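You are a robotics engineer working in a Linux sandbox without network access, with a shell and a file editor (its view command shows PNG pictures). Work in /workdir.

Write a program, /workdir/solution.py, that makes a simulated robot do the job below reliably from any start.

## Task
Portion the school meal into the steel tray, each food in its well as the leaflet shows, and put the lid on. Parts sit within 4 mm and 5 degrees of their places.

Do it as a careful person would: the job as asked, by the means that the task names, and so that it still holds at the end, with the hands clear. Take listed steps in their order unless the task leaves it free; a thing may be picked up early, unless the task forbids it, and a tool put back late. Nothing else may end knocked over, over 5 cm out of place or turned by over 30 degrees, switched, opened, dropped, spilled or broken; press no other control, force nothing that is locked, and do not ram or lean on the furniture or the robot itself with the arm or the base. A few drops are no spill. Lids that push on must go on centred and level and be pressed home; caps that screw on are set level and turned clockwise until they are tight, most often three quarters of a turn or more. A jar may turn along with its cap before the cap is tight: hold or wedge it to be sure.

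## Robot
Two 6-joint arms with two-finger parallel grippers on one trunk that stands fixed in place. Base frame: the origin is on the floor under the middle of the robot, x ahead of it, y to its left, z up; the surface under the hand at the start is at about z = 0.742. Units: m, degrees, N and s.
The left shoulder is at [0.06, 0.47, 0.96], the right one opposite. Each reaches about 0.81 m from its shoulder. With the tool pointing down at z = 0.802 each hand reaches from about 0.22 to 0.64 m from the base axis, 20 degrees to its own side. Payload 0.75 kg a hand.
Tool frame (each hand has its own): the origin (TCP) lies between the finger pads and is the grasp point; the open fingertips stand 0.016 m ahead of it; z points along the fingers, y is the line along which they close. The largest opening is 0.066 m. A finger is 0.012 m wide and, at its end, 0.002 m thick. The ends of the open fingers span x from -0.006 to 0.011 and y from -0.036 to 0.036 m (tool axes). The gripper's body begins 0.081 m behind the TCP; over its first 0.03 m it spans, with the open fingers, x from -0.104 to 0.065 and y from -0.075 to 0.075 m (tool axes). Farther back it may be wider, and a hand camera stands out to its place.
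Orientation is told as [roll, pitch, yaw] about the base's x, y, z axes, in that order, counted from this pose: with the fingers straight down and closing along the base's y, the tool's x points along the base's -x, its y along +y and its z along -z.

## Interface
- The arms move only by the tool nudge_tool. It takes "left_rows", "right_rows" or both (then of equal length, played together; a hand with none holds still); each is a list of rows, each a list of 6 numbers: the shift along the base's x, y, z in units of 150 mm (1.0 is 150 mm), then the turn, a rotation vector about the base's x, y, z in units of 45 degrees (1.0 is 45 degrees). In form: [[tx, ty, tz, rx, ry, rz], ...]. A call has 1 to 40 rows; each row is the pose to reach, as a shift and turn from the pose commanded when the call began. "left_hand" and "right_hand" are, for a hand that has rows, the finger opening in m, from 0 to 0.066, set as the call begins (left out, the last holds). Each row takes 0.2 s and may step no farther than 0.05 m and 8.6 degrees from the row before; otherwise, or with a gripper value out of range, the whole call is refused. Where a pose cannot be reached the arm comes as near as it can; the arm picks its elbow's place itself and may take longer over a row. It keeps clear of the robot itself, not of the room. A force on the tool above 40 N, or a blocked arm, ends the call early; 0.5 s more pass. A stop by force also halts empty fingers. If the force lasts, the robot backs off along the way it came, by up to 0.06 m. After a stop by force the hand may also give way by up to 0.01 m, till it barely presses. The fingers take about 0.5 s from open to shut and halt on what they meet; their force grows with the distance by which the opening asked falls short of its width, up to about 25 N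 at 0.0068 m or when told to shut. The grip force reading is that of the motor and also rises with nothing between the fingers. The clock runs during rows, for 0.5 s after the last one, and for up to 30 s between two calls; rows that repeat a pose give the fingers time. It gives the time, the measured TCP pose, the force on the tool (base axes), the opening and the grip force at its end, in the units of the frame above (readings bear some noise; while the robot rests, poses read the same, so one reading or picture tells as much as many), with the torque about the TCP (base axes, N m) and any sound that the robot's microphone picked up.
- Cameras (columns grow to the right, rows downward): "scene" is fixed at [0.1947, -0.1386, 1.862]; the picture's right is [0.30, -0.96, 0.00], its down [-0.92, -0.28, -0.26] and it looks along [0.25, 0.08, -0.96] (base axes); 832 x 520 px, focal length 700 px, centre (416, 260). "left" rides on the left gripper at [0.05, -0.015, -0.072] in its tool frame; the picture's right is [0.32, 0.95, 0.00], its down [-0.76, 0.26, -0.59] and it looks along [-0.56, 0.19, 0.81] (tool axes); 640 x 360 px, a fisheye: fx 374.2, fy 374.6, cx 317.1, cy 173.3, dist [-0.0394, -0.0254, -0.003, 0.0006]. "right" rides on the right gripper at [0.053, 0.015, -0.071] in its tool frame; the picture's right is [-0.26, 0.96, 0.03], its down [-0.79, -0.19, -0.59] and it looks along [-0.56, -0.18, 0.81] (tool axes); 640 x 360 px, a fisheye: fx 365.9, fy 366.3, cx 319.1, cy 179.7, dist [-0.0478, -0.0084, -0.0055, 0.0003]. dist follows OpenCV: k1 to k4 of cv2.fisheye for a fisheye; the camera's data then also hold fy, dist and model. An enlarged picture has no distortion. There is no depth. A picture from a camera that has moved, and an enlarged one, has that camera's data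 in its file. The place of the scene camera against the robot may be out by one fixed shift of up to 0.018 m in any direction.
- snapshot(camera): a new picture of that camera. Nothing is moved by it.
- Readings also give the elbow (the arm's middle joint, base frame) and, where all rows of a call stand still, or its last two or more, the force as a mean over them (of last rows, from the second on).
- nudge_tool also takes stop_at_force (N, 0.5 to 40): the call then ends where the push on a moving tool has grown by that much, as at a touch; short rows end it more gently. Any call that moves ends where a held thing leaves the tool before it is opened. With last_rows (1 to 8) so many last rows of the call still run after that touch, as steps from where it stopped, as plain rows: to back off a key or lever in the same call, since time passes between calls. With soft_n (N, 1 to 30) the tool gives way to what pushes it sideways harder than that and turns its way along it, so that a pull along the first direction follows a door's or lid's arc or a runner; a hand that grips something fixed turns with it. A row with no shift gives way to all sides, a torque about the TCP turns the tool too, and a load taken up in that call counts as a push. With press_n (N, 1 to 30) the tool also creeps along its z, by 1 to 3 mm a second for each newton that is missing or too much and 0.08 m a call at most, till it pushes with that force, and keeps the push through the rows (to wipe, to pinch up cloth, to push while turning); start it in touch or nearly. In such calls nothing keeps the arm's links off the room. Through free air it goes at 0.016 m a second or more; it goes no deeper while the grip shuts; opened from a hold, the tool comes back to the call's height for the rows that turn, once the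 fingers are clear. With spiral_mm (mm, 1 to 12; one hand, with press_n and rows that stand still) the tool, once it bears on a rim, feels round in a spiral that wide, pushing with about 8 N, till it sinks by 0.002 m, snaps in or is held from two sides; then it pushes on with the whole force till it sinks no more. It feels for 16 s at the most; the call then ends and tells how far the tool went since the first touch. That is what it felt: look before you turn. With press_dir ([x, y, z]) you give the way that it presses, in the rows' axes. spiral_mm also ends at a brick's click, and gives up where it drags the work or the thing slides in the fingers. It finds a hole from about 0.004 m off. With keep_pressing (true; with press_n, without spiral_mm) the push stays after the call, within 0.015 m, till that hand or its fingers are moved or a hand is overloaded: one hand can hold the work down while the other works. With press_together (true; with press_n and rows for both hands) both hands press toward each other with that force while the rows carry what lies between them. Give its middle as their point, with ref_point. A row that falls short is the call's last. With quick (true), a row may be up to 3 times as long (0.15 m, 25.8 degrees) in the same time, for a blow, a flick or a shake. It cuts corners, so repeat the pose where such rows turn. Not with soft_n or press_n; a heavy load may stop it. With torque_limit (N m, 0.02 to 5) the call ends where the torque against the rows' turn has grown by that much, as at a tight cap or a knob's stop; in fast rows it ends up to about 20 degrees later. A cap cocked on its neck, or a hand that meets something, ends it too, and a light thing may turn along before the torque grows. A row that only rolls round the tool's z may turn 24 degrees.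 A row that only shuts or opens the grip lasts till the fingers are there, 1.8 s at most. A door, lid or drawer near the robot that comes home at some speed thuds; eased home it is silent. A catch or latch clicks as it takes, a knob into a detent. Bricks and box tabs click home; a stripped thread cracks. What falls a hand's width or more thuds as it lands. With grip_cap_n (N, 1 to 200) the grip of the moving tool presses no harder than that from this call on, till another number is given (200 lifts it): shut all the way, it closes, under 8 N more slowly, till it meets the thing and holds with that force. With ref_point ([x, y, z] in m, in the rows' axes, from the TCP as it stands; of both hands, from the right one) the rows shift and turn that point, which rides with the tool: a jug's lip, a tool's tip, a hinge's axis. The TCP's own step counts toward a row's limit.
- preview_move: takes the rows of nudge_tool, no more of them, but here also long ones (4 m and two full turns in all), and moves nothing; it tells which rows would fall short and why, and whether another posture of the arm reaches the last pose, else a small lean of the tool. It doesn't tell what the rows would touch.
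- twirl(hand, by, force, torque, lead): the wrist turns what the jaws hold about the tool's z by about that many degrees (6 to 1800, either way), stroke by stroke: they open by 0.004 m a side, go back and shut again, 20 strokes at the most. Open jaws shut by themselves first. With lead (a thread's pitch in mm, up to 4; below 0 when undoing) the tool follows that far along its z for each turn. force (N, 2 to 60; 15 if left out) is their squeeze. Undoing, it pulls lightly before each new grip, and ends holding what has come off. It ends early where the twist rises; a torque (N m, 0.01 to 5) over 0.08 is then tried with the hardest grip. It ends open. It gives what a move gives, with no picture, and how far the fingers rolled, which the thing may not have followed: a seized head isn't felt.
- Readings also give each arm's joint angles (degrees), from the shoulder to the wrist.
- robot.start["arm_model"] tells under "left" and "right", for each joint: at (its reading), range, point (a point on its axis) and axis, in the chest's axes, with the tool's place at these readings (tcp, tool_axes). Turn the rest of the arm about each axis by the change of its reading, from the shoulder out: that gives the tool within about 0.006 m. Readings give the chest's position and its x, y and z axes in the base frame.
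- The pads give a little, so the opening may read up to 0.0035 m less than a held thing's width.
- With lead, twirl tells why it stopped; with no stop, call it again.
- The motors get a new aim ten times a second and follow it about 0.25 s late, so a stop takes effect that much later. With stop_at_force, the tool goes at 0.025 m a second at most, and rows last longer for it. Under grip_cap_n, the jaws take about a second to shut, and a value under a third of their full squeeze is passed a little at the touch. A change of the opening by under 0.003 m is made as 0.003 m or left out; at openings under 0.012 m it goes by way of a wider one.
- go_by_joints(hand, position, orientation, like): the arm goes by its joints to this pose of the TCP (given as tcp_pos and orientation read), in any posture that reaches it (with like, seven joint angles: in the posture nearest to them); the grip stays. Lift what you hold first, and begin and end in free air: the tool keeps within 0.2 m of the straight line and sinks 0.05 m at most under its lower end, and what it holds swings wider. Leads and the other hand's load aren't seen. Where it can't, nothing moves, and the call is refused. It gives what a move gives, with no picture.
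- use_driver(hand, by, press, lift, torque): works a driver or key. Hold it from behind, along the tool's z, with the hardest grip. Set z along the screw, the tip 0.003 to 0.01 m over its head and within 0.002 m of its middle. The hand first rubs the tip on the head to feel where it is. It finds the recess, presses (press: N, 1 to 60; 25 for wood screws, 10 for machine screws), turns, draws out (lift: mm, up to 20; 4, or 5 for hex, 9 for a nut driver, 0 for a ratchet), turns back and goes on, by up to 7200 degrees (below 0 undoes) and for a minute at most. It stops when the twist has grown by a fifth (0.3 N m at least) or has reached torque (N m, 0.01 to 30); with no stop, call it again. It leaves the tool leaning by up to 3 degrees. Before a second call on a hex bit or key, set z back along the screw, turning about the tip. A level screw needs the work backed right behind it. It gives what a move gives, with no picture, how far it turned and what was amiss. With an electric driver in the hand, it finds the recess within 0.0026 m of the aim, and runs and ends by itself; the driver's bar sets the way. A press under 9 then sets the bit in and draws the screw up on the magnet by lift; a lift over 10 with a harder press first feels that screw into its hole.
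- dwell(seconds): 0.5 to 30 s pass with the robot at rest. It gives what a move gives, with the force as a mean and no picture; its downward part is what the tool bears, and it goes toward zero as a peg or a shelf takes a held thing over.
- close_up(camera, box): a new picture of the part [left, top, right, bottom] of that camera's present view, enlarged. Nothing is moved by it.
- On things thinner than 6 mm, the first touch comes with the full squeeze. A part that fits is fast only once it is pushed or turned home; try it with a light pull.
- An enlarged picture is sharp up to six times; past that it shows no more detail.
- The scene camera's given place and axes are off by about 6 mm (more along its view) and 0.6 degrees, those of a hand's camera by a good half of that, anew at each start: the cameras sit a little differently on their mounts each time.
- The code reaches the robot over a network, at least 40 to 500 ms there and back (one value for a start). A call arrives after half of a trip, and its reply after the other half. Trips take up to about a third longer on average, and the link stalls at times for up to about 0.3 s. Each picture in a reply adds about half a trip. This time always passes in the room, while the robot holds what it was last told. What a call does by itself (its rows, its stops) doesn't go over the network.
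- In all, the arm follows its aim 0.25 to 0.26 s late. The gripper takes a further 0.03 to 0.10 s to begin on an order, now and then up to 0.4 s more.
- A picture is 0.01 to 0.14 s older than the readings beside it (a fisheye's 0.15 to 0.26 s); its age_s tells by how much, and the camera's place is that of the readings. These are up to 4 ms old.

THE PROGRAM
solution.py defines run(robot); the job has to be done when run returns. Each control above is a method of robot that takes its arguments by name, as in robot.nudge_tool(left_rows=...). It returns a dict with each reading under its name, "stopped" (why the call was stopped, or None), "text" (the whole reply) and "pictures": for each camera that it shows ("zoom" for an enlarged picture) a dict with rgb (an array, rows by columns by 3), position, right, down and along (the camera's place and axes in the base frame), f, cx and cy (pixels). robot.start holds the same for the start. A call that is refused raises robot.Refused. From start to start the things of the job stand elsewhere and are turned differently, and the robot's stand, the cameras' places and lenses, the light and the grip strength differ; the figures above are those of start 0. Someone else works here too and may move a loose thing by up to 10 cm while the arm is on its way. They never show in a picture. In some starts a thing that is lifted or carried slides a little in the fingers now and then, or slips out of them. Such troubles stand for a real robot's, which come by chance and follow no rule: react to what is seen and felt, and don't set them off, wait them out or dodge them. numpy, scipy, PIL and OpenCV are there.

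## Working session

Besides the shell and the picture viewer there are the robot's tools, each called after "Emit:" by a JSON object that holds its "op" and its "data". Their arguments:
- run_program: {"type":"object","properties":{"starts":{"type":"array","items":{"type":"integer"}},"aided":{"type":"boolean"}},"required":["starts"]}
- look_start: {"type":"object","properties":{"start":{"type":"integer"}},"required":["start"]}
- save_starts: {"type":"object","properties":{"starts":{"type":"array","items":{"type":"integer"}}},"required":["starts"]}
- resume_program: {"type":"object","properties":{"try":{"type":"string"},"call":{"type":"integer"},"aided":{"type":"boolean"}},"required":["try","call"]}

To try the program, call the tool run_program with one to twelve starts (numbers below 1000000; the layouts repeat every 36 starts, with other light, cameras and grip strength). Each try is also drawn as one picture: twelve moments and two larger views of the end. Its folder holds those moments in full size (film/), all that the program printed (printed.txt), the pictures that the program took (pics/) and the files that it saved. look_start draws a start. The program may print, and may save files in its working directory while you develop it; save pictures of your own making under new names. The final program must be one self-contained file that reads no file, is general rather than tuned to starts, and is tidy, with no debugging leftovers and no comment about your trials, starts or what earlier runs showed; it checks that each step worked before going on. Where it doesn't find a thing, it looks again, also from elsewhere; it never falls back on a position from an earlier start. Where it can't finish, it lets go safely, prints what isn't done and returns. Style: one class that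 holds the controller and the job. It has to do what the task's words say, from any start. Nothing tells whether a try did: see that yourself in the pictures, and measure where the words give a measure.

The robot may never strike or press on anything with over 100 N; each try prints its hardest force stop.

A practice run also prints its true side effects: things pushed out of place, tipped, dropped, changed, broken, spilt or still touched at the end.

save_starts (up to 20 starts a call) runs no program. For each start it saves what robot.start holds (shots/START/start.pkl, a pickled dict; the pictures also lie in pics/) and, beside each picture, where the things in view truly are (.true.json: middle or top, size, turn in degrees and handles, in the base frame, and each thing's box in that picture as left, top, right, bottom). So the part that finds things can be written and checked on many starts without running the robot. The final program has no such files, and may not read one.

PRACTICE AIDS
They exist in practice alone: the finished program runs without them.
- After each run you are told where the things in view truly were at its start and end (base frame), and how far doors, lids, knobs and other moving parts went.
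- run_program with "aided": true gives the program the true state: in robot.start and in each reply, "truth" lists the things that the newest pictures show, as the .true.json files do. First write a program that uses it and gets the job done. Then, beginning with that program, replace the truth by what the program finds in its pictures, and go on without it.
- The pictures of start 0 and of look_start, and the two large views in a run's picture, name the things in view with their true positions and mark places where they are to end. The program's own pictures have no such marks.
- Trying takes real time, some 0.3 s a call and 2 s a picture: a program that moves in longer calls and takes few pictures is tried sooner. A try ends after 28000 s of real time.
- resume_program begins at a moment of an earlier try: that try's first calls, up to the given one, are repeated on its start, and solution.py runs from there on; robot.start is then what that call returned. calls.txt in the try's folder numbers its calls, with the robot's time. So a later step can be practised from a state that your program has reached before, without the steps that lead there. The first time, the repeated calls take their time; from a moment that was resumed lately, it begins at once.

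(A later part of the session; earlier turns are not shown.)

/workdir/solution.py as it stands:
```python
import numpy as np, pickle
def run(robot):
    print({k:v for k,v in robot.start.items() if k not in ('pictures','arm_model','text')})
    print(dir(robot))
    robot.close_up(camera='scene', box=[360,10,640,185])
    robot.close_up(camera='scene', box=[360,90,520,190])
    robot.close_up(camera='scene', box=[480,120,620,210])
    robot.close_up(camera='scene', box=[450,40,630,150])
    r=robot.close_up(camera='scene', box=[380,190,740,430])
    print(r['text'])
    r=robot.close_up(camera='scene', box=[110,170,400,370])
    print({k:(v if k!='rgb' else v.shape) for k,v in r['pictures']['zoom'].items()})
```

View /workdir/v/a.png

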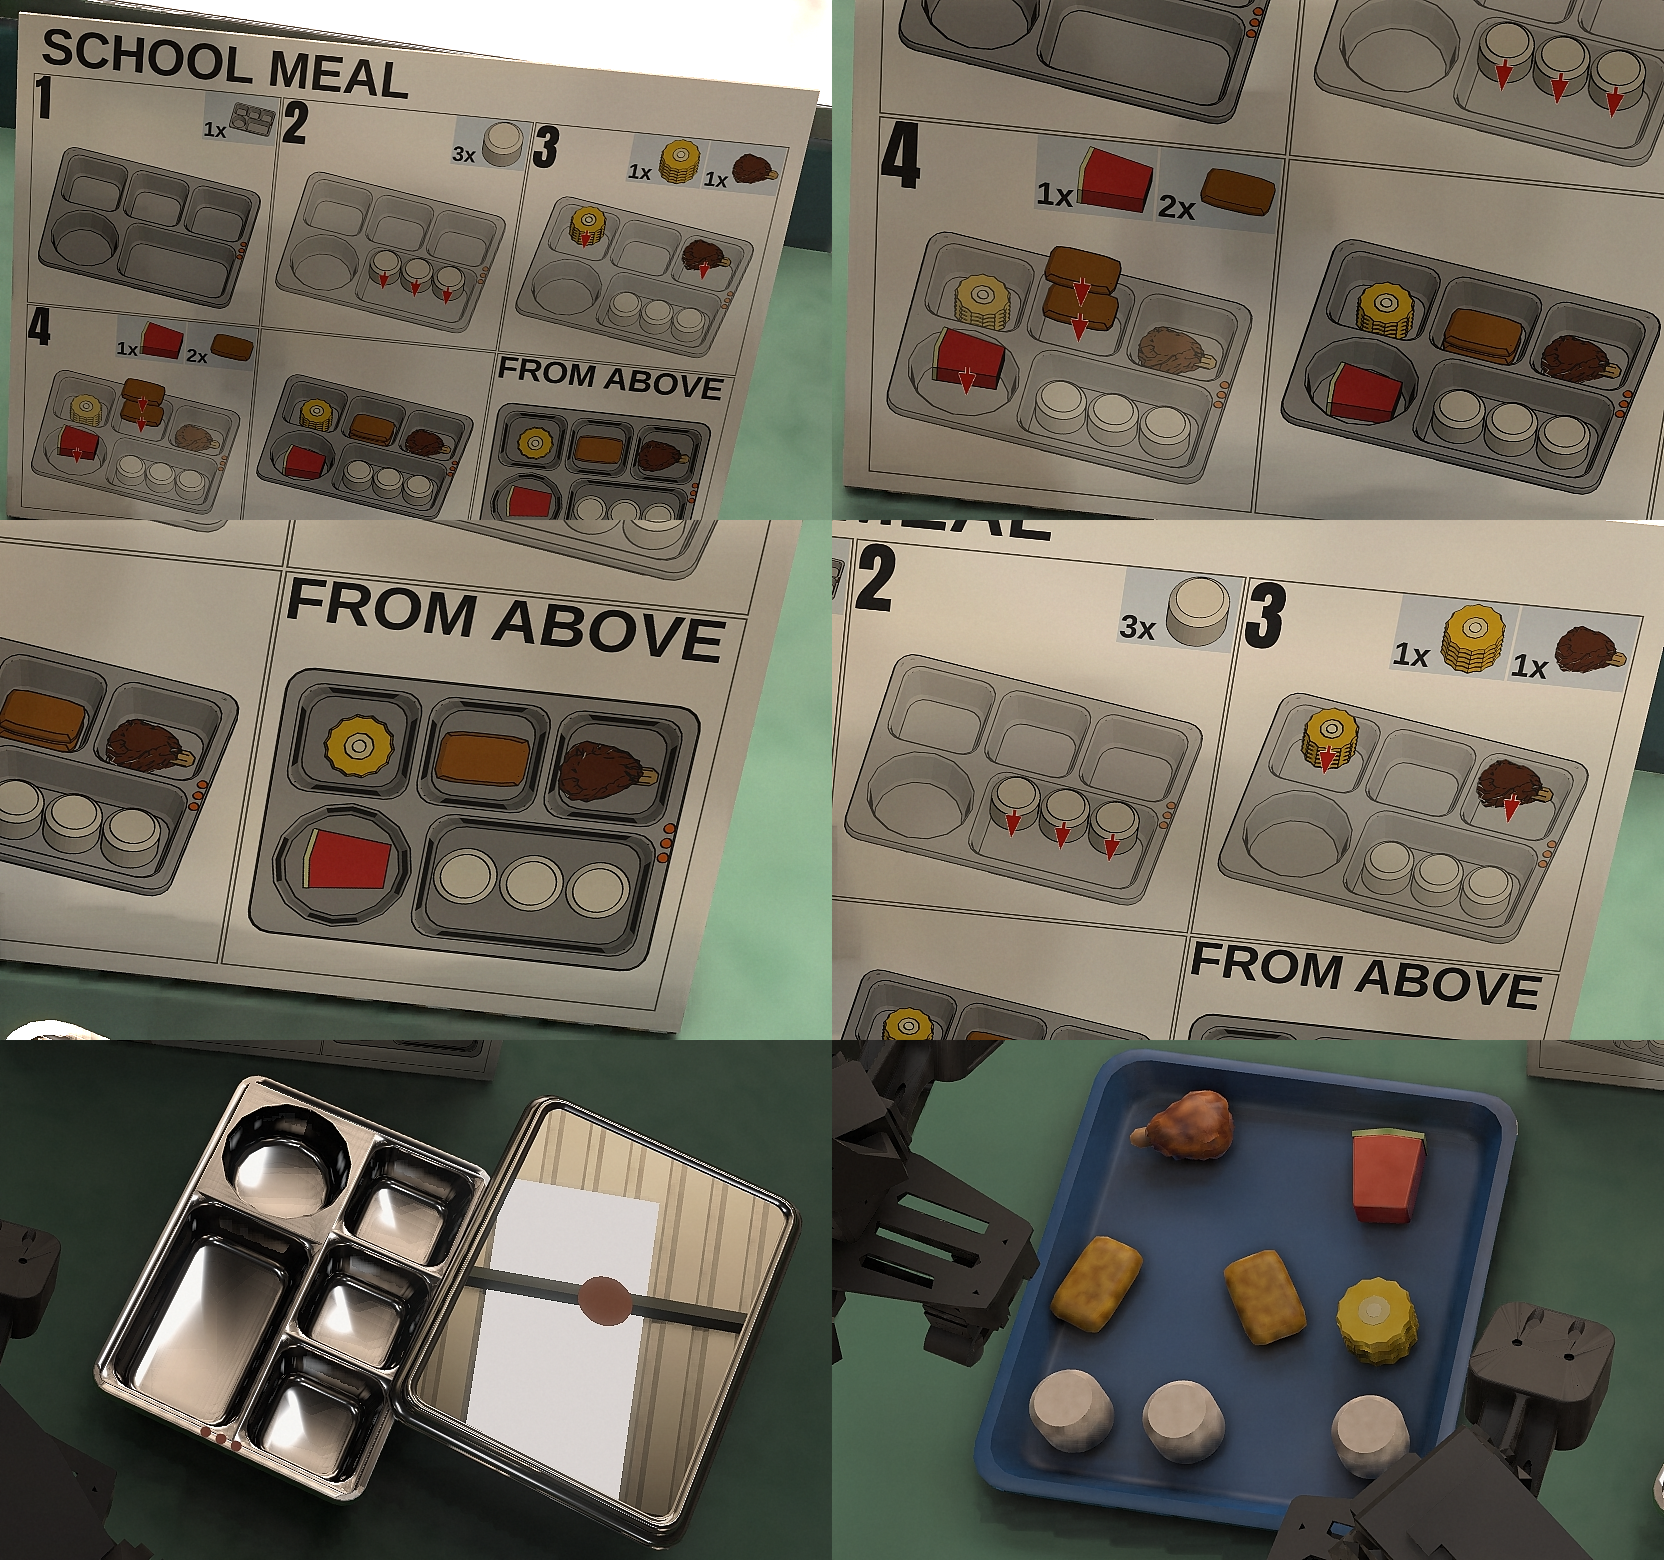

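View /workdir/runs/004_start29/film.png

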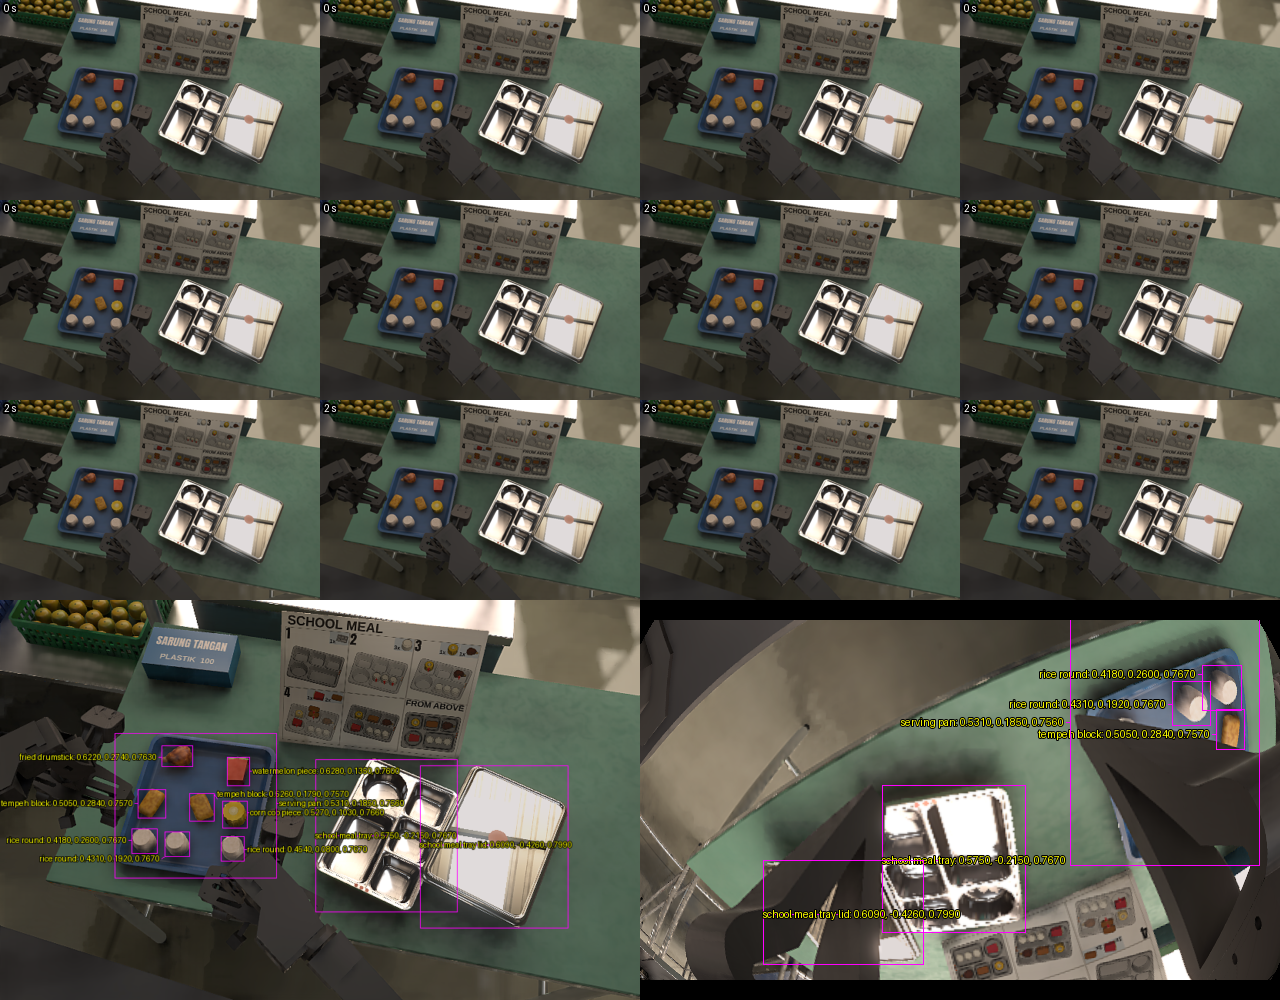

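```bash
cd /workdir; mkdir -p dev
cat > dev/base.py <<'E'
import numpy as np, cv2, pickle
from scipy.spatial.transform import Rotation as Rot
DOWN=np.diag([-1.,1.,-1.])
def rv(v): return Rot.from_rotvec(v).as_matrix()
def ori2R(o): return Rot.from_euler('xyz',o,degrees=True).as_matrix()@DOWN
def R2ori(R): return Rot.from_matrix(R@DOWN).as_euler('xyz',degrees=True)
class B:
    def __init__(s,robot):
        s.robot=robot; s.r=robot.start; s.log=[]
    def pose(s,h): return np.array(s.r[h+'_tcp_pos']),ori2R(s.r[h+'_orientation'])
    def rec(s,tag,r,**kw):
        s.log.append(dict(tag=tag,r=r,**kw))
    def save(s): pickle.dump(s.log,open('log.pkl','wb'))
    def step(s,h,d,w=(0,0,0),gap=None,v=0.04,hold=0,**kw):
        d=np.array(d,float);w=np.array(w,float)
        n=int(max(1,np.ceil(np.linalg.norm(d)/v),np.ceil(np.degrees(np.linalg.norm(w))/8)))
        rows=[list(d*(i+1)/n/0.15)+list(np.degrees(w)*(i+1)/n/45) for i in range(n)]
        rows+=rows[-1:]*hold
        a={h+'_rows':[[float(x) for x in r] for r in rows]}
        if gap is not None:a[h+'_hand']=gap
        s.r=s.robot.nudge_tool(**a,**kw); s.rec('move',s.r,h=h,d=d,w=w)
        if s.r['stopped']: print('STOP',s.r['stopped'])
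        return s.r
    def go(s,h,p,R=None,**kw):
        p0,R0=s.pose(h)
        w=Rot.from_matrix(R@R0.T).as_rotvec() if R is not None else np.zeros(3)
        return s.step(h,np.array(p)-p0,w,**kw)
    def show(s,h,t=''):
        r=s.r;print(t,r['time_s'],r[h+'_tcp_pos'],r[h+'_orientation'],'F',r[h+'_contact_force'],'T',r[h+'_wrist_torque'],'g',r[h+'_finger_gap'],r[h+'_grip_force'],r[h+'_joint angles'])
    def snap(s,c):
        r=s.robot.snapshot(camera=c); s.rec('snap',r,cam=c,state={k:v for k,v in s.r.items() if k!='pictures'}); return r
    def zoom(s,c,box):
        r=s.robot.close_up(camera=c,box=[int(b) for b in box]); s.rec('zoom',r,cam=c,box=box,state={k:v for k,v in s.r.items() if k!='pictures'}); return r
def toolR(zdir,ydir):
    z=np.array(zdir,float);z/=np.linalg.norm(z);y=np.array(ydir,float);y-=z*(y@z);y/=np.linalg.norm(y)
    return np.c_[np.cross(y,z),y,z]
def thing(r,name,k=0):
    t=[x for x in r['truth'] if x['name']==name]
    return t[k] if len(t)>k else None
E
cat > dev/e1.py <<'E'
def run(robot):
    b=B(robot)
    b.show('right')
    r=b.step('right',[0,0,0]); print(r['text']); print(list(r.keys()), list(r['pictures'].keys()))
    b.go('right',[0.35,-0.45,0.95],DOWN); b.show('right')
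    b.go('right',[0.35,-0.45,0.95],DOWN); b.show('right')
    b.go('right',[0.35,-0.45,0.95],DOWN); b.show('right')
    for d in ([0.001,0,0],[0,0.001,0],[0,0,0.001]):
        for sg in (1,-1):
            for i in range(8):
                b.step('right',np.array(d)*sg); b.show('right',str(np.array(d)*sg*1000))
    r=robot.preview_move(right_rows=[[1,0,0,0,0,0],[3,0,0,0,0,0]]); print(r['text'],list(r.keys()))
    r=b.snap('right'); print(r['text'],list(r.keys()))
    b.go('right',[0.36,-0.55,0.80],toolR([0.5,0,-1],[0,1,0])); b.show('right')
    b.snap('right'); r=b.zoom('right',[160,90,480,270]); print(r['text'])
    b.snap('scene')
    b.save()
E
cat dev/base.py dev/e1.py > solution.py
```

```text
(no output)
```

Emit:
{"op": "run_program", "data": {"starts": [18], "aided": true}}

```text
start 18: the program ran to its end; ended at 48 s after 58 calls; force stops 0; side effects: none; picture: runs/005_start18/film.png
truly, at the start (base frame, m): school meal tray middle [0.519, -0.24, 0.753], turned 25.0 degrees; rice round middle [0.423, 0.163, 0.752], turned 67.0 degrees; rice round middle [0.427, 0.067, 0.752], turned -153.0 degrees; rice round middle [0.427, 0.006, 0.752], turned -115.0 degrees; tempeh block middle [0.505, 0.198, 0.742], turned -87.0 degrees; tempeh block middle [0.515, 0.096, 0.742], turned 124.0 degrees; fried drumstick middle [0.591, 0.18, 0.749], turned -106.0 degrees; corn cob piece middle [0.543, 0.018, 0.751], turned -87.0 degrees; watermelon piece middle [0.623, 0.072, 0.746], turned -54.0 degrees; school meal tray lid middle [0.538, -0.594, 0.785], turned 10.0 degrees; serving pan middle [0.52, 0.107, 0.74], turned -77.0 degrees
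truly, at the end (base frame, m): school meal tray middle [0.519, -0.24, 0.753], turned 25.0 degrees; rice round middle [0.423, 0.163, 0.752], turned 67.0 degrees; rice round middle [0.427, 0.067, 0.752], turned -153.0 degrees; rice round middle [0.427, 0.006, 0.752], turned -115.0 degrees; tempeh block middle [0.505, 0.198, 0.742], turned -87.0 degrees; tempeh block middle [0.515, 0.096, 0.742], turned 124.0 degrees; fried drumstick middle [0.591, 0.18, 0.749], turned -106.0 degrees; corn cob piece middle [0.543, 0.018, 0.751], turned -87.0 degrees; watermelon piece middle [0.623, 0.072, 0.746], turned -54.0 degrees; school meal tray lid middle [0.538, -0.594, 0.785], turned 10.0 degrees; lid stand middle [0.534, -0.586, 0.757], turned -108.0 degrees; serving pan middle [0.52, 0.107, 0.74], turned -77.0 degrees
 4.3]
[0. 0. 1.] 34.9 [0.3468, -0.4494, 0.9506] [-0.3, 0.5, 0.1] F [1.6, 0.5, -3.1] T [0.05, -0.06, -0.02] g 0.0659 0.1 [4.3, -8.9, 0.0, 121.5, -0.2, 68.0, 4.3]
[0. 0. 1.] 35.8 [0.3462, -0.4492, 0.9508] [-0.3, 0.7, 0.1] F [0.7, 0.2, -2.4] T [0.02, -0.05, -0.02] g 0.0659 0.1 [4.3, -8.9, 0.0, 121.5, -0.2, 68.2, 4.3]
[0. 0. 1.] 36.6 [0.3455, -0.4493, 0.9512] [-0.3, 0.8, 0.1] F [0.1, -0.3, -3.8] T [0.04, -0.1, -0.02] g 0.0659 0.1 [4.3, -9.0, 0.0, 121.4, -0.2, 68.4, 4.3]
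[0. 0. 1.] 37.4 [0.3449, -0.4494, 0.9523] [-0.3, 0.8, 0.1] F [0.2, 1.0, -3.4] T [0.05, -0.1, -0.01] g 0.0659 0.0 [4.3, -9.1, 0.0, 121.4, -0.2, 68.6, 4.3]
[0. 0. 1.] 38.2 [0.3457, -0.4494, 0.9537] [-0.3, 0.8, 0.1] F [-0.7, 0.0, -2.5] T [0.04, -0.11, -0.05] g 0.0659 0.1 [4.3, -9.1, 0.0, 121.1, -0.2, 68.8, 4.3]
[-0. -0. -1.] 39.1 [0.3457, -0.4494, 0.9538] [-0.3, 0.8, 0.1] F [0.9, 0.5, -2.4] T [0.05, 0.03, -0.09] g 0.0659 0.0 [4.3, -9.2, 0.0, 121.1, -0.2, 68.8, 4.2]
[-0. -0. -1.] 39.9 [0.346, -0.4494, 0.9538] [-0.3, 0.7, 0.1] F [1.3, -0.4, -1.2] T [0.01, 0.11, -0.07] g 0.0659 0.1 [4.3, -9.2, 0.0, 121.1, -0.2, 68.8, 4.2]
[-0. -0. -1.] 40.8 [0.3466, -0.4494, 0.9536] [-0.3, 0.5, 0.1] F [1.4, -0.1, -0.8] T [0.01, 0.12, -0.03] g 0.0659 0.1 [4.3, -9.2, 0.0, 121.1, -0.2, 68.6, 4.2]
[-0. -0. -1.] 41.6 [0.3474, -0.4493, 0.9535] [-0.2, 0.3, 0.1] F [2.4, 0.1, 0.3] T [0.05, 0.12, -0.04] g 0.0659 0.0 [4.3, -9.2, 0.0, 121.1, -0.2, 68.4, 4.2]
[-0. -0. -1.] 42.4 [0.3481, -0.4492, 0.9537] [-0.2, 0.1, 0.1] F [3.2, 0.4, 0.1] T [0.0, 0.1, -0.06] g 0.0659 0.1 [4.3, -9.2, 0.0, 121.1, -0.2, 68.2, 4.2]
[-0. -0. -1.] 43.2 [0.3485, -0.4493, 0.9534] [-0.2, -0.1, 0.1] F [2.7, 0.0, 0.9] T [0.06, 0.11, -0.02] g 0.0659 0.0 [4.3, -9.2, 0.0, 121.2, -0.2, 67.9, 4.2]
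[-0. -0. -1.] 44.1 [0.3492, -0.449, 0.953] [-0.2, -0.3, 0.1] F [2.5, 1.2, 1.8] T [0.02, 0.09, -0.04] g 0.0659 0.1 [4.3, -9.2, 0.0, 121.2, -0.2, 67.7, 4.2]
[-0. -0. -1.] 44.9 [0.349, -0.4492, 0.9524] [-0.2, -0.4, 0.1] F [1.9, -0.4, 1.7] T [0.04, 0.1, -0.06] g 0.0659 0.1 [4.3, -9.2, 0.0, 121.4, -0.2, 67.4, 4.2]
right hand would fall short: row 2 (row 2: the arm is stretched; short by 0.164 m and 0.0 degrees; no clear posture reaches the last pose from here) ['stopped', 'text', 'right hand would fall short', 'truth', 'pictures']
taken ['stopped', 'text', 'taken', 'truth', 'pictures']
 47.3 [0.3609, -0.5495, 0.8019] [-0.1, -27.1, 0.6] F [1.1, 0.5, 0.6] T [0.05, 0.0, 0.01] g 0.0659 0.0 [-20.9, 7.0, 0.0, 147.5, 89.9, 9.6, -109.2]
1.78 times; it has an f, cx and cy of its own
```

```bash
cd /workdir; cut -c1-150 runs/005_start18/printed.txt | head -62; ls runs/005_start18/pics | tail -8; python3 -c "
import cv2,numpy as np,glob
fs=sorted(glob.glob('runs/005_start18/pics/*.png'))[-3:]
ims=[cv2.imread(f) for f in fs]
print([i.shape for i in ims])
ims=[cv2.resize(i,(i.shape[1]*520//i.shape[0],520)) for i in ims]
W=max(i.shape[1] for i in ims)
ims=[np.pad(i,((0,0),(0,W-i.shape[1]),(0,0))) for i in ims]+[np.zeros((520,W,3),'uint8')]
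cv2.imwrite('v/a.png',np.vstack([np.hstack(ims[:2]),np.hstack(ims[2:])]))"
```

```text
 0.0 [0.3347, -0.1092, 1.0138] [-1.1, 0.9, 0.3] F [0.0, 0.2, -0.7] T [0.04, -0.01, 0.03] g 0.0659 0.2 [52.7, 20.0, 0.0, 71.6, 0.1, 89.8, 52.3]
time_s: 0.8
left_tcp_pos: [0.3283, 0.1289, 1.0212]
left_orientation: [1.1, 1.1, -0.1]
left_contact_force: [-2.9, 3.5, -2.2]
left_mean force: [-2.45, 2.32, -1.77]
left_wrist_torque: [-0.01, -0.11, 0.03]
left_finger_gap: 0.0659
left_grip_force: 0.1
left_joint angles: [51.7, 15.9, 0.0, 76.3, 0.2, 89.4, 51.6]
left_elbow: [0.1461, 0.3601, 1.2319]
right_tcp_pos: [0.3347, -0.1092, 1.0138]
right_orientation: [-1.1, 0.9, 0.3]
right_contact_force: [-1.0, -0.6, -1.0]
right_mean force: [-0.77, -1.05, -0.41]
right_wrist_torque: [0.09, -0.02, -0.02]
right_finger_gap: 0.0659
right_grip_force: 0.1
right_joint angles: [52.7, 20.0, 0.0, 71.6, 0.1, 89.8, 52.3]
right_elbow: [0.1561, -0.344, 1.2218]
right joints allow a turn about the tool's z of: [120.0, -220.0]
chest position: [-0.0001, 0.0001, 0.96]
chest axes: [[1.0, 0.0, 0.0], [0.0, 1.0, 0.0], [0.0, 0.0, 1.0]]
['stopped', 'text', 'time_s', 'left_tcp_pos', 'left_orientation', 'left_contact_force', 'left_mean force', 'left_wrist_torque', 'left_finger_gap', 'le
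 3.2 [0.3512, -0.4488, 0.9544] [0.8, 0.3, -0.1] F [6.0, -0.6, 0.4] T [-0.02, 0.11, -0.05] g 0.0659 0.1 [3.6, -8.6, 0.0, 120.4, 0.8, 68.5, 3.4]
 4.1 [0.3492, -0.4502, 0.95] [0.5, 0.0, 0.2] F [6.2, 0.0, 0.9] T [0.03, 0.08, 0.09] g 0.0659 0.0 [3.6, -8.7, 0.0, 121.4, 0.5, 67.4, 3.2]
 4.9 [0.3493, -0.4515, 0.95] [0.0, 0.0, 0.0] F [1.8, -0.9, 1.2] T [0.07, 0.01, 0.01] g 0.0659 0.0 [3.7, -8.8, 0.0, 121.5, 0.0, 67.3, 3.6]
[1. 0. 0.] 5.7 [0.3492, -0.4511, 0.95] [-0.2, 0.0, 0.0] F [0.2, 0.0, -0.1] T [0.03, 0.0, 0.05] g 0.0659 0.0 [3.9, -8.8, 0.0, 121.5, -0.2, 67.3, 3.9]
[1. 0. 0.] 6.6 [0.349, -0.4511, 0.95] [-0.2, 0.0, 0.0] F [-2.0, -0.5, -1.2] T [0.02, -0.12, 0.03] g 0.0659 0.0 [3.9, -8.8, 0.0, 121.5, -0.2, 67.4, 3.9
[1. 0. 0.] 7.4 [0.3489, -0.4511, 0.95] [-0.2, 0.0, 0.0] F [-4.0, -0.8, -0.6] T [0.0, 0.05, 0.05] g 0.0659 0.1 [3.9, -8.8, 0.0, 121.5, -0.2, 67.4, 3.9]
[1. 0. 0.] 8.2 [0.3491, -0.4511, 0.9494] [-0.2, 0.2, 0.0] F [-4.8, -0.4, -1.3] T [0.04, 0.03, -0.05] g 0.0659 0.1 [3.9, -8.6, 0.0, 121.4, -0.2, 67.4, 
[1. 0. 0.] 9.1 [0.3501, -0.451, 0.9497] [-0.2, 0.1, 0.0] F [-4.6, -1.0, -1.2] T [0.02, -0.03, -0.03] g 0.0659 0.0 [3.9, -8.5, 0.0, 121.3, -0.2, 67.4, 
[1. 0. 0.] 9.9 [0.3509, -0.4509, 0.9499] [-0.2, 0.0, 0.0] F [-5.2, -0.4, -1.5] T [0.02, -0.09, 0.01] g 0.0659 0.1 [3.9, -8.4, 0.0, 121.1, -0.2, 67.4, 
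[1. 0. 0.] 10.7 [0.3514, -0.4509, 0.9493] [-0.2, 0.2, 0.0] F [-4.2, -0.2, 0.2] T [0.05, 0.08, 0.03] g 0.0659 0.0 [3.9, -8.2, 0.0, 121.0, -0.2, 67.4, 3
[1. 0. 0.] 11.6 [0.3529, -0.4508, 0.9495] [-0.2, 0.1, 0.0] F [-4.4, -1.2, -1.1] T [0.07, 0.05, 0.0] g 0.0659 0.0 [3.9, -8.0, 0.0, 120.8, -0.2, 67.4, 3
[-1. -0. -0.] 12.4 [0.3529, -0.4508, 0.9495] [-0.2, 0.1, 0.0] F [-3.1, 0.4, -1.3] T [0.06, 0.01, 0.0] g 0.0659 0.1 [3.9, -8.0, 0.0, 120.8, -0.2, 67.4,
[-1. -0. -0.] 13.2 [0.3529, -0.4508, 0.9495] [-0.2, 0.1, 0.0] F [0.0, -0.6, -1.2] T [0.03, -0.01, -0.01] g 0.0659 0.1 [3.9, -8.0, 0.0, 120.8, -0.2, 67
[-1. -0. -0.] 14.1 [0.3529, -0.4508, 0.9494] [-0.2, 0.1, 0.0] F [0.1, -0.1, -0.8] T [0.04, 0.02, 0.0] g 0.0659 0.0 [3.9, -8.0, 0.0, 120.8, -0.2, 67.4,
[-1. -0. -0.] 14.9 [0.3529, -0.4508, 0.9494] [-0.2, 0.1, 0.0] F [3.6, 0.2, -0.3] T [0.05, 0.0, -0.01] g 0.0659 0.1 [3.9, -8.0, 0.0, 120.8, -0.2, 67.4,
[-1. -0. -0.] 15.7 [0.3528, -0.4508, 0.9497] [-0.2, 0.1, 0.0] F [5.0, -0.4, 1.1] T [0.05, 0.05, 0.04] g 0.0659 0.1 [3.9, -8.0, 0.0, 120.8, -0.2, 67.4,
[-1. -0. -0.] 16.6 [0.3528, -0.4508, 0.9497] [-0.2, 0.1, 0.0] F [5.2, 0.5, 0.7] T [0.03, -0.01, 0.03] g 0.0659 0.1 [3.9, -8.0, 0.0, 120.8, -0.2, 67.4,
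[-1. -0. -0.] 17.4 [0.3514, -0.4508, 0.9499] [-0.2, 0.1, 0.0] F [5.5, 0.5, 0.6] T [0.04, 0.0, 0.0] g 0.0659 0.0 [3.9, -8.3, 0.0, 121.0, -0.2, 67.4, 3.
[-1. -0. -0.] 18.2 [0.3502, -0.4509, 0.9499] [-0.2, 0.1, 0.0] F [4.7, -0.4, 0.7] T [0.05, 0.0, -0.03] g 0.0659 0.1 [3.9, -8.5, 0.0, 121.2, -0.2, 67.4,
[0. 1. 0.] 19.1 [0.3498, -0.451, 0.9495] [-0.2, 0.1, 0.0] F [4.7, -0.7, 0.6] T [0.02, 0.12, 0.05] g 0.0659 0.0 [3.9, -8.5, 0.0, 121.3, -0.2, 67.4, 3.9
[0. 1. 0.] 19.9 [0.3497, -0.4495, 0.9498] [-0.2, 0.0, 0.0] F [5.1, -0.1, 0.8] T [0.03, 0.0, 0.04] g 0.0659 0.1 [4.2, -8.6, 0.0, 121.3, -0.2, 67.4, 4.2
[0. 1. 0.] 20.7 [0.3497, -0.448, 0.9499] [-0.2, 0.0, 0.0] F [4.8, -0.1, -0.6] T [0.06, -0.05, 0.07] g 0.0659 0.1 [4.5, -8.6, 0.0, 121.3, -0.2, 67.4, 4
[0. 1. 0.] 21.6 [0.349, -0.4467, 0.9497] [-0.2, 0.1, 0.0] F [5.6, 0.2, 0.9] T [0.05, 0.05, 0.06] g 0.0659 0.1 [4.7, -8.6, 0.0, 121.4, -0.2, 67.4, 4.7]
[0. 1. 0.] 22.4 [0.3491, -0.4458, 0.9497] [-0.2, 0.0, 0.0] F [3.9, -0.3, 0.9] T [0.01, 0.07, 0.05] g 0.0659 0.0 [4.9, -8.6, 0.0, 121.4, -0.2, 67.3, 5.
[0. 1. 0.] 23.2 [0.3491, -0.4458, 0.9497] [-0.2, 0.0, 0.0] F [2.5, -0.7, 0.4] T [0.03, 0.07, 0.09] g 0.0659 0.0 [4.9, -8.6, 0.0, 121.4, -0.2, 67.3, 5.
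[0. 1. 0.] 24.1 [0.3488, -0.4448, 0.9496] [-0.2, 0.0, 0.0] F [3.2, -0.4, 0.6] T [0.0, 0.1, 0.07] g 0.0659 0.1 [5.1, -8.6, 0.0, 121.4, -0.2, 67.3, 5.2]
[0. 1. 0.] 24.9 [0.3489, -0.4439, 0.9497] [-0.2, 0.0, 0.0] F [4.0, -0.4, 0.7] T [0.06, 0.1, 0.05] g 0.0659 0.1 [5.3, -8.6, 0.0, 121.4, -0.2, 67.3, 5.4
[-0. -1. -0.] 25.8 [0.3489, -0.4439, 0.9497] [-0.2, 0.0, 0.0] F [3.7, -0.1, -0.4] T [0.0, 0.07, 0.03] g 0.0659 0.0 [5.3, -8.6, 0.0, 121.4, -0.2, 67.3,
[-0. -1. -0.] 26.6 [0.3489, -0.4439, 0.9497] [-0.2, 0.0, 0.0] F [3.6, -0.2, 1.3] T [0.04, 0.09, 0.01] g 0.0659 0.1 [5.3, -8.6, 0.0, 121.4, -0.2, 67.3,
[-0. -1. -0.] 27.4 [0.3489, -0.4441, 0.9497] [-0.2, 0.0, 0.0] F [3.0, 1.1, 0.9] T [0.0, 0.09, -0.08] g 0.0659 0.0 [5.3, -8.6, 0.0, 121.4, -0.2, 67.3, 
[-0. -1. -0.] 28.2 [0.3489, -0.4441, 0.9497] [-0.2, 0.0, 0.0] F [3.3, 1.3, 1.1] T [0.03, 0.14, -0.1] g 0.0659 0.1 [5.3, -8.6, 0.0, 121.4, -0.2, 67.3, 
[-0. -1. -0.] 29.1 [0.349, -0.4456, 0.9497] [-0.2, 0.0, 0.0] F [3.7, 1.1, -0.7] T [0.07, -0.09, -0.11] g 0.0659 0.0 [5.0, -8.6, 0.0, 121.4, -0.2, 67.3
[-0. -1. -0.] 29.9 [0.3491, -0.4464, 0.9497] [-0.2, 0.0, 0.0] F [2.9, 0.7, -0.7] T [0.05, -0.05, -0.11] g 0.0659 0.0 [4.8, -8.6, 0.0, 121.4, -0.2, 67.
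[-0. -1. -0.] 30.8 [0.3492, -0.4477, 0.9499] [-0.2, 0.0, 0.0] F [5.3, 1.8, -0.4] T [0.04, -0.06, -0.07] g 0.0659 0.0 [4.6, -8.6, 0.0, 121.4, -0.2, 67.
[-0. -1. -0.] 31.6 [0.3491, -0.449, 0.9496] [-0.2, 0.1, 0.0] F [4.5, 1.1, -0.2] T [0.04, 0.11, -0.07] g 0.0659 0.0 [4.3, -8.6, 0.0, 121.5, -0.2, 67.3,
[0. 0. 1.] 32.4 [0.3487, -0.4491, 0.9496] [-0.2, 0.2, 0.1] F [2.8, 1.0, -1.5] T [0.08, -0.05, -0.11] g 0.0659 0.0 [4.3, -8.6, 0.0, 121.5, -0.2, 67.5, 
[0. 0. 1.] 33.2 [0.348, -0.4489, 0.95] [-0.2, 0.3, 0.1] F [3.0, 0.9, -1.0] T [0.01, -0.06, -0.1] g 0.0659 0.2 [4.3, -8.7, 0.0, 121.5, -0.2, 67.7, 4.3]
[0. 0. 1.] 34.1 [0.3475, -0.449, 0.95] [-0.2, 0.4, 0.1] F [2.1, 0.1, -2.7] T [0.01, -0.08, -0.02] g 0.0659 0.2 [4.3, -8.7, 0.0, 121.5, -0.2, 67.8, 4.3
062_right.json
062_right.png
064_right.json
064_right.png
065_zoom.json
065_zoom.png
066_scene.json
066_scene.png
[(360, 640, 3), (640, 640, 3), (520, 832, 3)]
```

View /workdir/v/a.png

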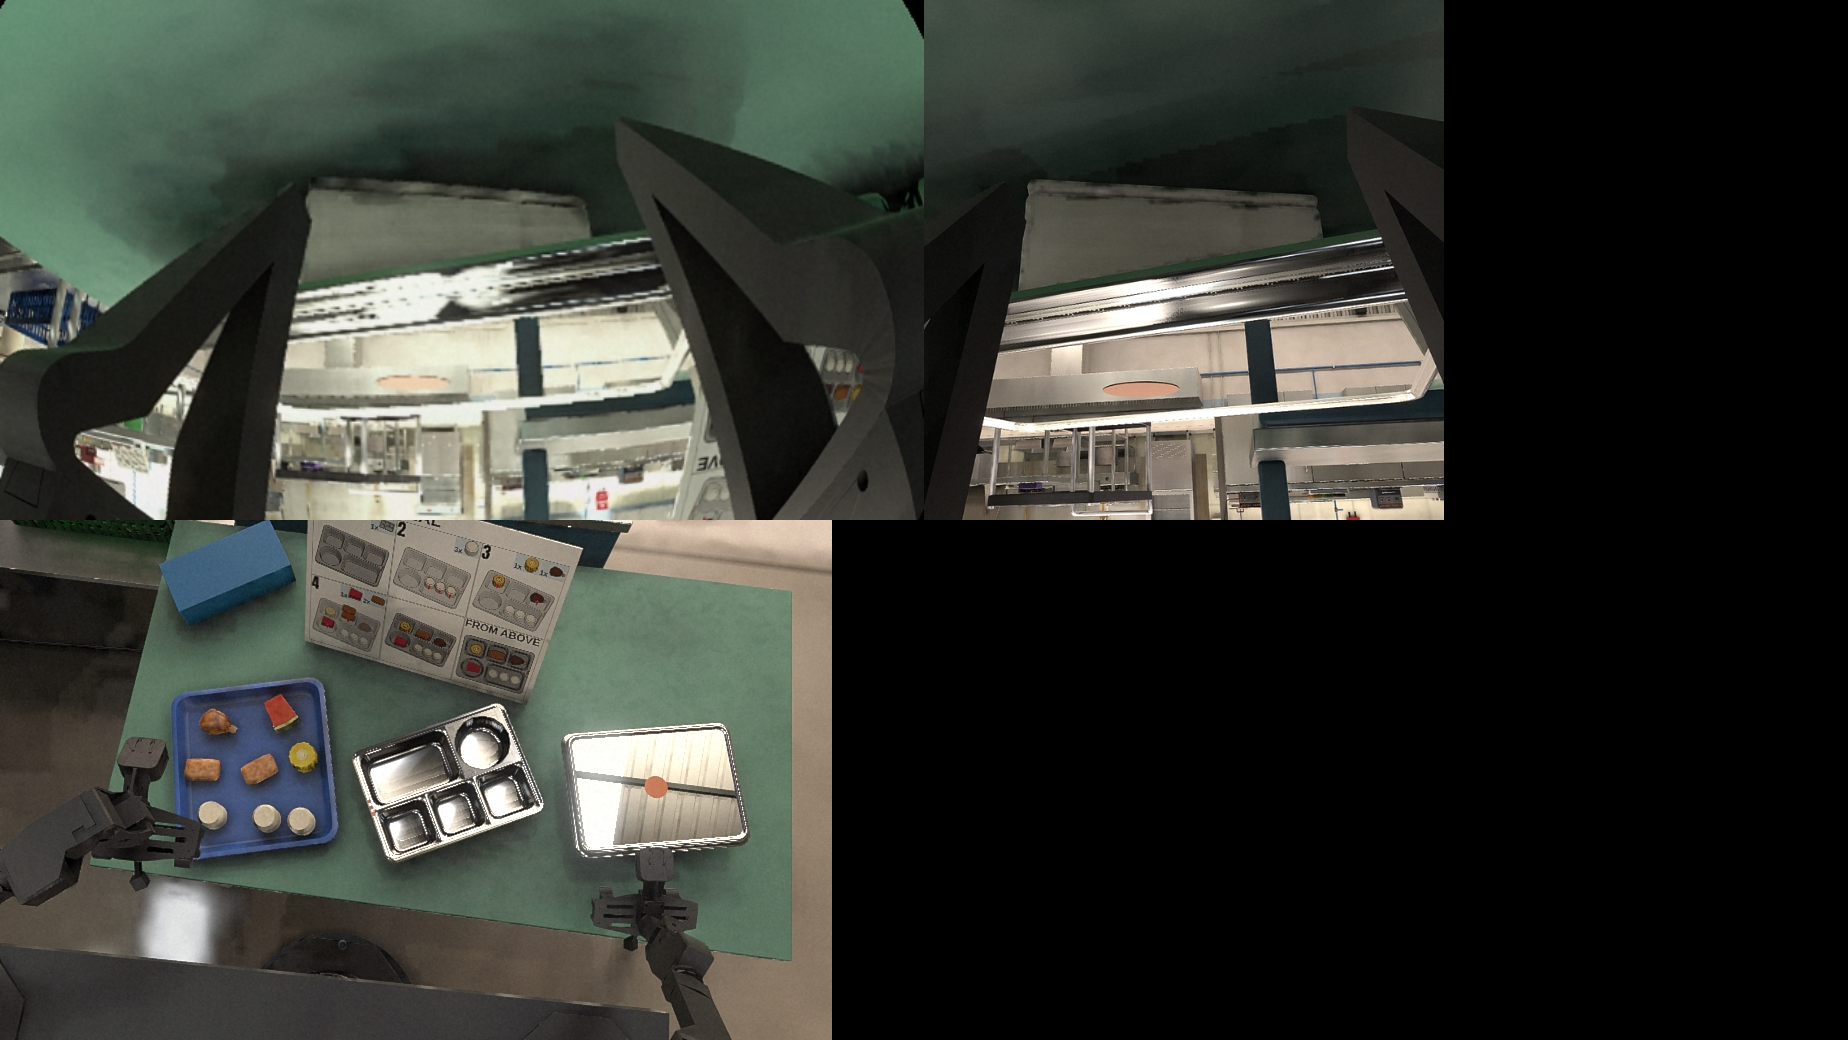

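```bash
cd /workdir; sed -n 24p runs/005_start18/printed.txt | tail -c 200; ls runs/005_start18/pics | grep png | head -12 | tr '\n' ' '; ls -la --time-style=full-iso runs/005_start18/ runs/005_start18/pics | head -20; cat > dev/cam.py <<'E'
import numpy as np
def project(c,P):
    P=np.atleast_2d(P)-c['position']
    x,y,z=P@c['right'],P@c['down'],P@c['along']
    if c.get('model')=='fisheye':
        r=np.hypot(x,y);t=np.arctan2(r,z);k=c['dist']
        s=t*(1+k[0]*t**2+k[1]*t**4+k[2]*t**6+k[3]*t**8)/np.maximum(r,1e-9)
    else: s=1/z
    return np.c_[c['cx']+c['f']*x*s,c['cy']+c.get('fy',c['f'])*y*s]
def ray(c,uv):
    uv=np.atleast_2d(uv).astype(float)
    x=(uv[:,0]-c['cx'])/c['f'];y=(uv[:,1]-c['cy'])/c.get('fy',c['f'])
    if c.get('model')=='fisheye':
        d=np.hypot(x,y);t=d.copy();k=c['dist']
        for i in range(12): t=d/(1+k[0]*t**2+k[1]*t**4+k[2]*t**6+k[3]*t**8)
        s=np.sin(t)/np.maximum(d,1e-9);v=np.c_[x*s,y*s,np.cos(t)]
    else: v=np.c_[x,y,np.ones_like(x)]
    v=v@np.array([c['right'],c['down'],c['along']])
    return v/np.linalg.norm(v,axis=1)[:,None]
E
python3 - <<'E'
import sys,json,pickle;sys.path.insert(0,'dev')
from cam import *
np.set_printoptions(precision=1,suppress=True)
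for s in range(36):
    d=pickle.load(open(f'shots/{s}/start.pkl','rb'));o=f'{s} '
    for cn in('scene','left','right'):
        c=d['pictures'][cn];t=json.load(open(f'shots/{s}/pics/000_{cn}.true.json'))['things']
        e=[]
        for x in t:
            if 'box' in x and x['name'].split()[0] in('rice','corn','tempeh'):
                b=x['box'];uv=np.array([b[0]+b[2],b[1]+b[3]])/2
                r=ray(c,uv)[0];P=c['position']+r*(x['centre'][2]-c['position'][2])/r[2]
                e.append((P-x['centre'])[:2]*1000)
        o+=f"| {cn} {c.get('model')} n={len(e)} {np.median(e,0) if e else ''} "
    print(o, d['pictures']['scene'].get('dist'))
E
```

```text
_wrist_torque', 'right_finger_gap', 'right_grip_force', 'right_joint angles', 'right_elbow', "right joints allow a turn about the tool's z of", 'chest position', 'chest axes', 'truth', 'pictures'] []
000_left.png 000_right.png 000_scene.png 062_right.png 064_right.png 065_zoom.png 066_scene.png runs/005_start18/:
total 5268
drwxr-xr-x 4 agent agent    4096 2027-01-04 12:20:16.186581653 +0000 .
drwxr-xr-x 5 agent agent    4096 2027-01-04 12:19:42.882580436 +0000 ..
-rw-r--r-- 1 agent agent    1193 1970-01-01 00:00:00.000000000 +0000 calls.txt
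drwxr-xr-x 2 agent agent    4096 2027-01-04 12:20:16.178581653 +0000 film
-rw-r--r-- 1 agent agent 1234545 1970-01-01 00:00:00.000000000 +0000 film.png
-rw-r--r-- 1 agent agent 4117184 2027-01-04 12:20:11.610581486 +0000 log.pkl
drwxr-xr-x 2 agent agent    4096 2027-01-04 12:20:11.593374648 +0000 pics
-rw-r--r-- 1 agent agent    9800 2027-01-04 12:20:10.978581463 +0000 printed.txt
-rw-r--r-- 1 agent agent    3015 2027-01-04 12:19:42.888984479 +0000 solution.py

runs/005_start18/pics:
total 3220
drwxr-xr-x 2 agent agent   4096 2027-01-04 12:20:11.593374648 +0000 .
drwxr-xr-x 4 agent agent   4096 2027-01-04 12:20:16.186581653 +0000 ..
-rw-r--r-- 1 agent agent    275 1970-01-01 00:00:00.000000000 +0000 000_left.json
-rw-r--r-- 1 agent agent 293899 1970-01-01 00:00:00.000000000 +0000 000_left.png
-rw-r--r-- 1 agent agent    279 1970-01-01 00:00:00.000000000 +0000 000_right.json
-rw-r--r-- 1 agent agent 357244 1970-01-01 00:00:00.000000000 +0000 000_right.png
0 | scene None n=6 [-3.5  2.6] | left fisheye n=6 [15.7  4.6] | right fisheye n=4 [ 14.3 -16.5]  None
1 | scene None n=6 [-1.5 -8.5] | left fisheye n=6 [-8.1 -7.4] | right fisheye n=6 [ 14.4 -14.1]  None
2 | scene None n=6 [ 3.7 -3.1] | left fisheye n=6 [ 2.7 -5.6] | right fisheye n=6 [ -3.9 -17.2]  None
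3 | scene None n=6 [-4.  16.5] | left fisheye n=6 [ -4.7 -10. ] | right fisheye n=6 [-10.8  16.3]  None
4 | scene None n=6 [12.2  8.9] | left fisheye n=6 [6.  9.6] | right fisheye n=6 [-10.7  -4.4]  None
5 | scene None n=6 [7.9 3.1] | left fisheye n=6 [19.  13.7] | right fisheye n=6 [-25.5  17.1]  None
6 | scene None n=6 [-19.1  -1.6] | left fisheye n=6 [ 9.9 16.2] | right fisheye n=6 [-5.8 -5.7]  None
7 | scene None n=6 [-29.7  -2.8] | left fisheye n=6 [ 0.5 -0.8] | right fisheye n=4 [47.7  3.2]  None
8 | scene None n=6 [ 2.  22.6] | left fisheye n=6 [ 6.2 -4.2] | right fisheye n=5 [-12.9  17.8]  None
9 | scene None n=6 [-4.2 -2.8] | left fisheye n=6 [-1.1 10.1] | right fisheye n=6 [ 0.6 33.1]  None
10 | scene None n=6 [12.   5.8] | left fisheye n=6 [  7.  -17.7] | right fisheye n=6 [-0.3  6.7]  None
11 | scene None n=6 [-2.5 16.5] | left fisheye n=6 [-20.7  20.8] | right fisheye n=6 [-15.9   0.2]  None
12 | scene None n=6 [12.2  3.7] | left fisheye n=6 [-14.   -0.9] | right fisheye n=5 [ 9.9 15. ]  None
13 | scene None n=6 [21.7  4.8] | left fisheye n=6 [-3.6  0.3] | right fisheye n=6 [-17.1  17.2]  None
14 | scene None n=6 [-2.8  5.9] | left fisheye n=6 [-2.7 -3.8] | right fisheye n=6 [-7.  -7.8]  None
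15 | scene None n=6 [-1.2 -1.6] | left fisheye n=6 [-5.  19.2] | right fisheye n=5 [-12.9  -3.1]  None
16 | scene None n=6 [10.   6.1] | left fisheye n=5 [9.1 8.6] | right fisheye n=4 [21.5  0.4]  None
17 | scene None n=6 [-12.2  -5.6] | left fisheye n=6 [ 2.8 -2.8] | right fisheye n=4 [-13.5  10.1]  None
18 | scene None n=6 [-1.   5.6] | left fisheye n=6 [ 10.  -22.2] | right fisheye n=6 [-6.9 -9.3]  None
19 | scene None n=6 [-7.8 -2.9] | left fisheye n=6 [-3.6 -5.7] | right fisheye n=6 [-18.3 -17.1]  None
20 | scene None n=6 [ 3.3 15.6] | left fisheye n=5 [  1.2 -10.8] | right fisheye n=5 [3.5 8.7]  None
21 | scene None n=6 [-16.5  -0.3] | left fisheye n=6 [20.8  7.1] | right fisheye n=6 [-5.3 -1.6]  None
22 | scene None n=6 [ 2.1 -3.2] | left fisheye n=6 [  9.6 -23.7] | right fisheye n=6 [  2.  -12.8]  None
23 | scene None n=6 [ 2.5 -1.2] | left fisheye n=6 [ 0.9 -5.8] | right fisheye n=6 [-1.1 -3. ]  None
24 | scene None n=6 [9.5 0.6] | left fisheye n=6 [  4.6 -12.2] | right fisheye n=6 [ 10.4 -17.4]  None
25 | scene None n=6 [-4.5  2. ] | left fisheye n=6 [-2.5  6. ] | right fisheye n=6 [-10.6  11.2]  None
26 | scene None n=6 [-4.4 18.8] | left fisheye n=6 [12.  19.8] | right fisheye n=4 [19.2  7.5]  None
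27 | scene None n=6 [ 8.  13.6] | left fisheye n=6 [  1.3 -10.3] | right fisheye n=5 [-10.2 -15.2]  None
28 | scene None n=6 [-11.7   8.8] | left fisheye n=6 [-11.9  -7.7] | right fisheye n=6 [-16.6 -11.4]  None
29 | scene None n=6 [-23.2  -7.1] | left fisheye n=5 [  1.7 -30. ] | right fisheye n=3 [ -1.3 -24. ]  None
30 | scene None n=6 [  0.8 -19.1] | left fisheye n=6 [-12.   3.] | right fisheye n=6 [ -9.8 -20. ]  None
31 | scene None n=6 [21.5 15.1] | left fisheye n=6 [-7.8  0.7] | right fisheye n=6 [-12.   29.8]  None
32 | scene None n=6 [-12.   10.4] | left fisheye n=6 [ 1.1 11.2] | right fisheye n=6 [  1.4 -14.3]  None
33 | scene None n=6 [15.4  1.8] | left fisheye n=6 [ 1.2 -5.7] | right fisheye n=6 [ 5.2 -6.9]  None
34 | scene None n=6 [  5.7 -13.5] | left fisheye n=6 [2.3 4.8] | right fisheye n=6 [  5.2 -21.3]  None
35 | scene None n=6 [ 4.  13.2] | left fisheye n=6 [-15.6 -15.8] | right fisheye n=4 [ 4.9 -9.8]  None
```

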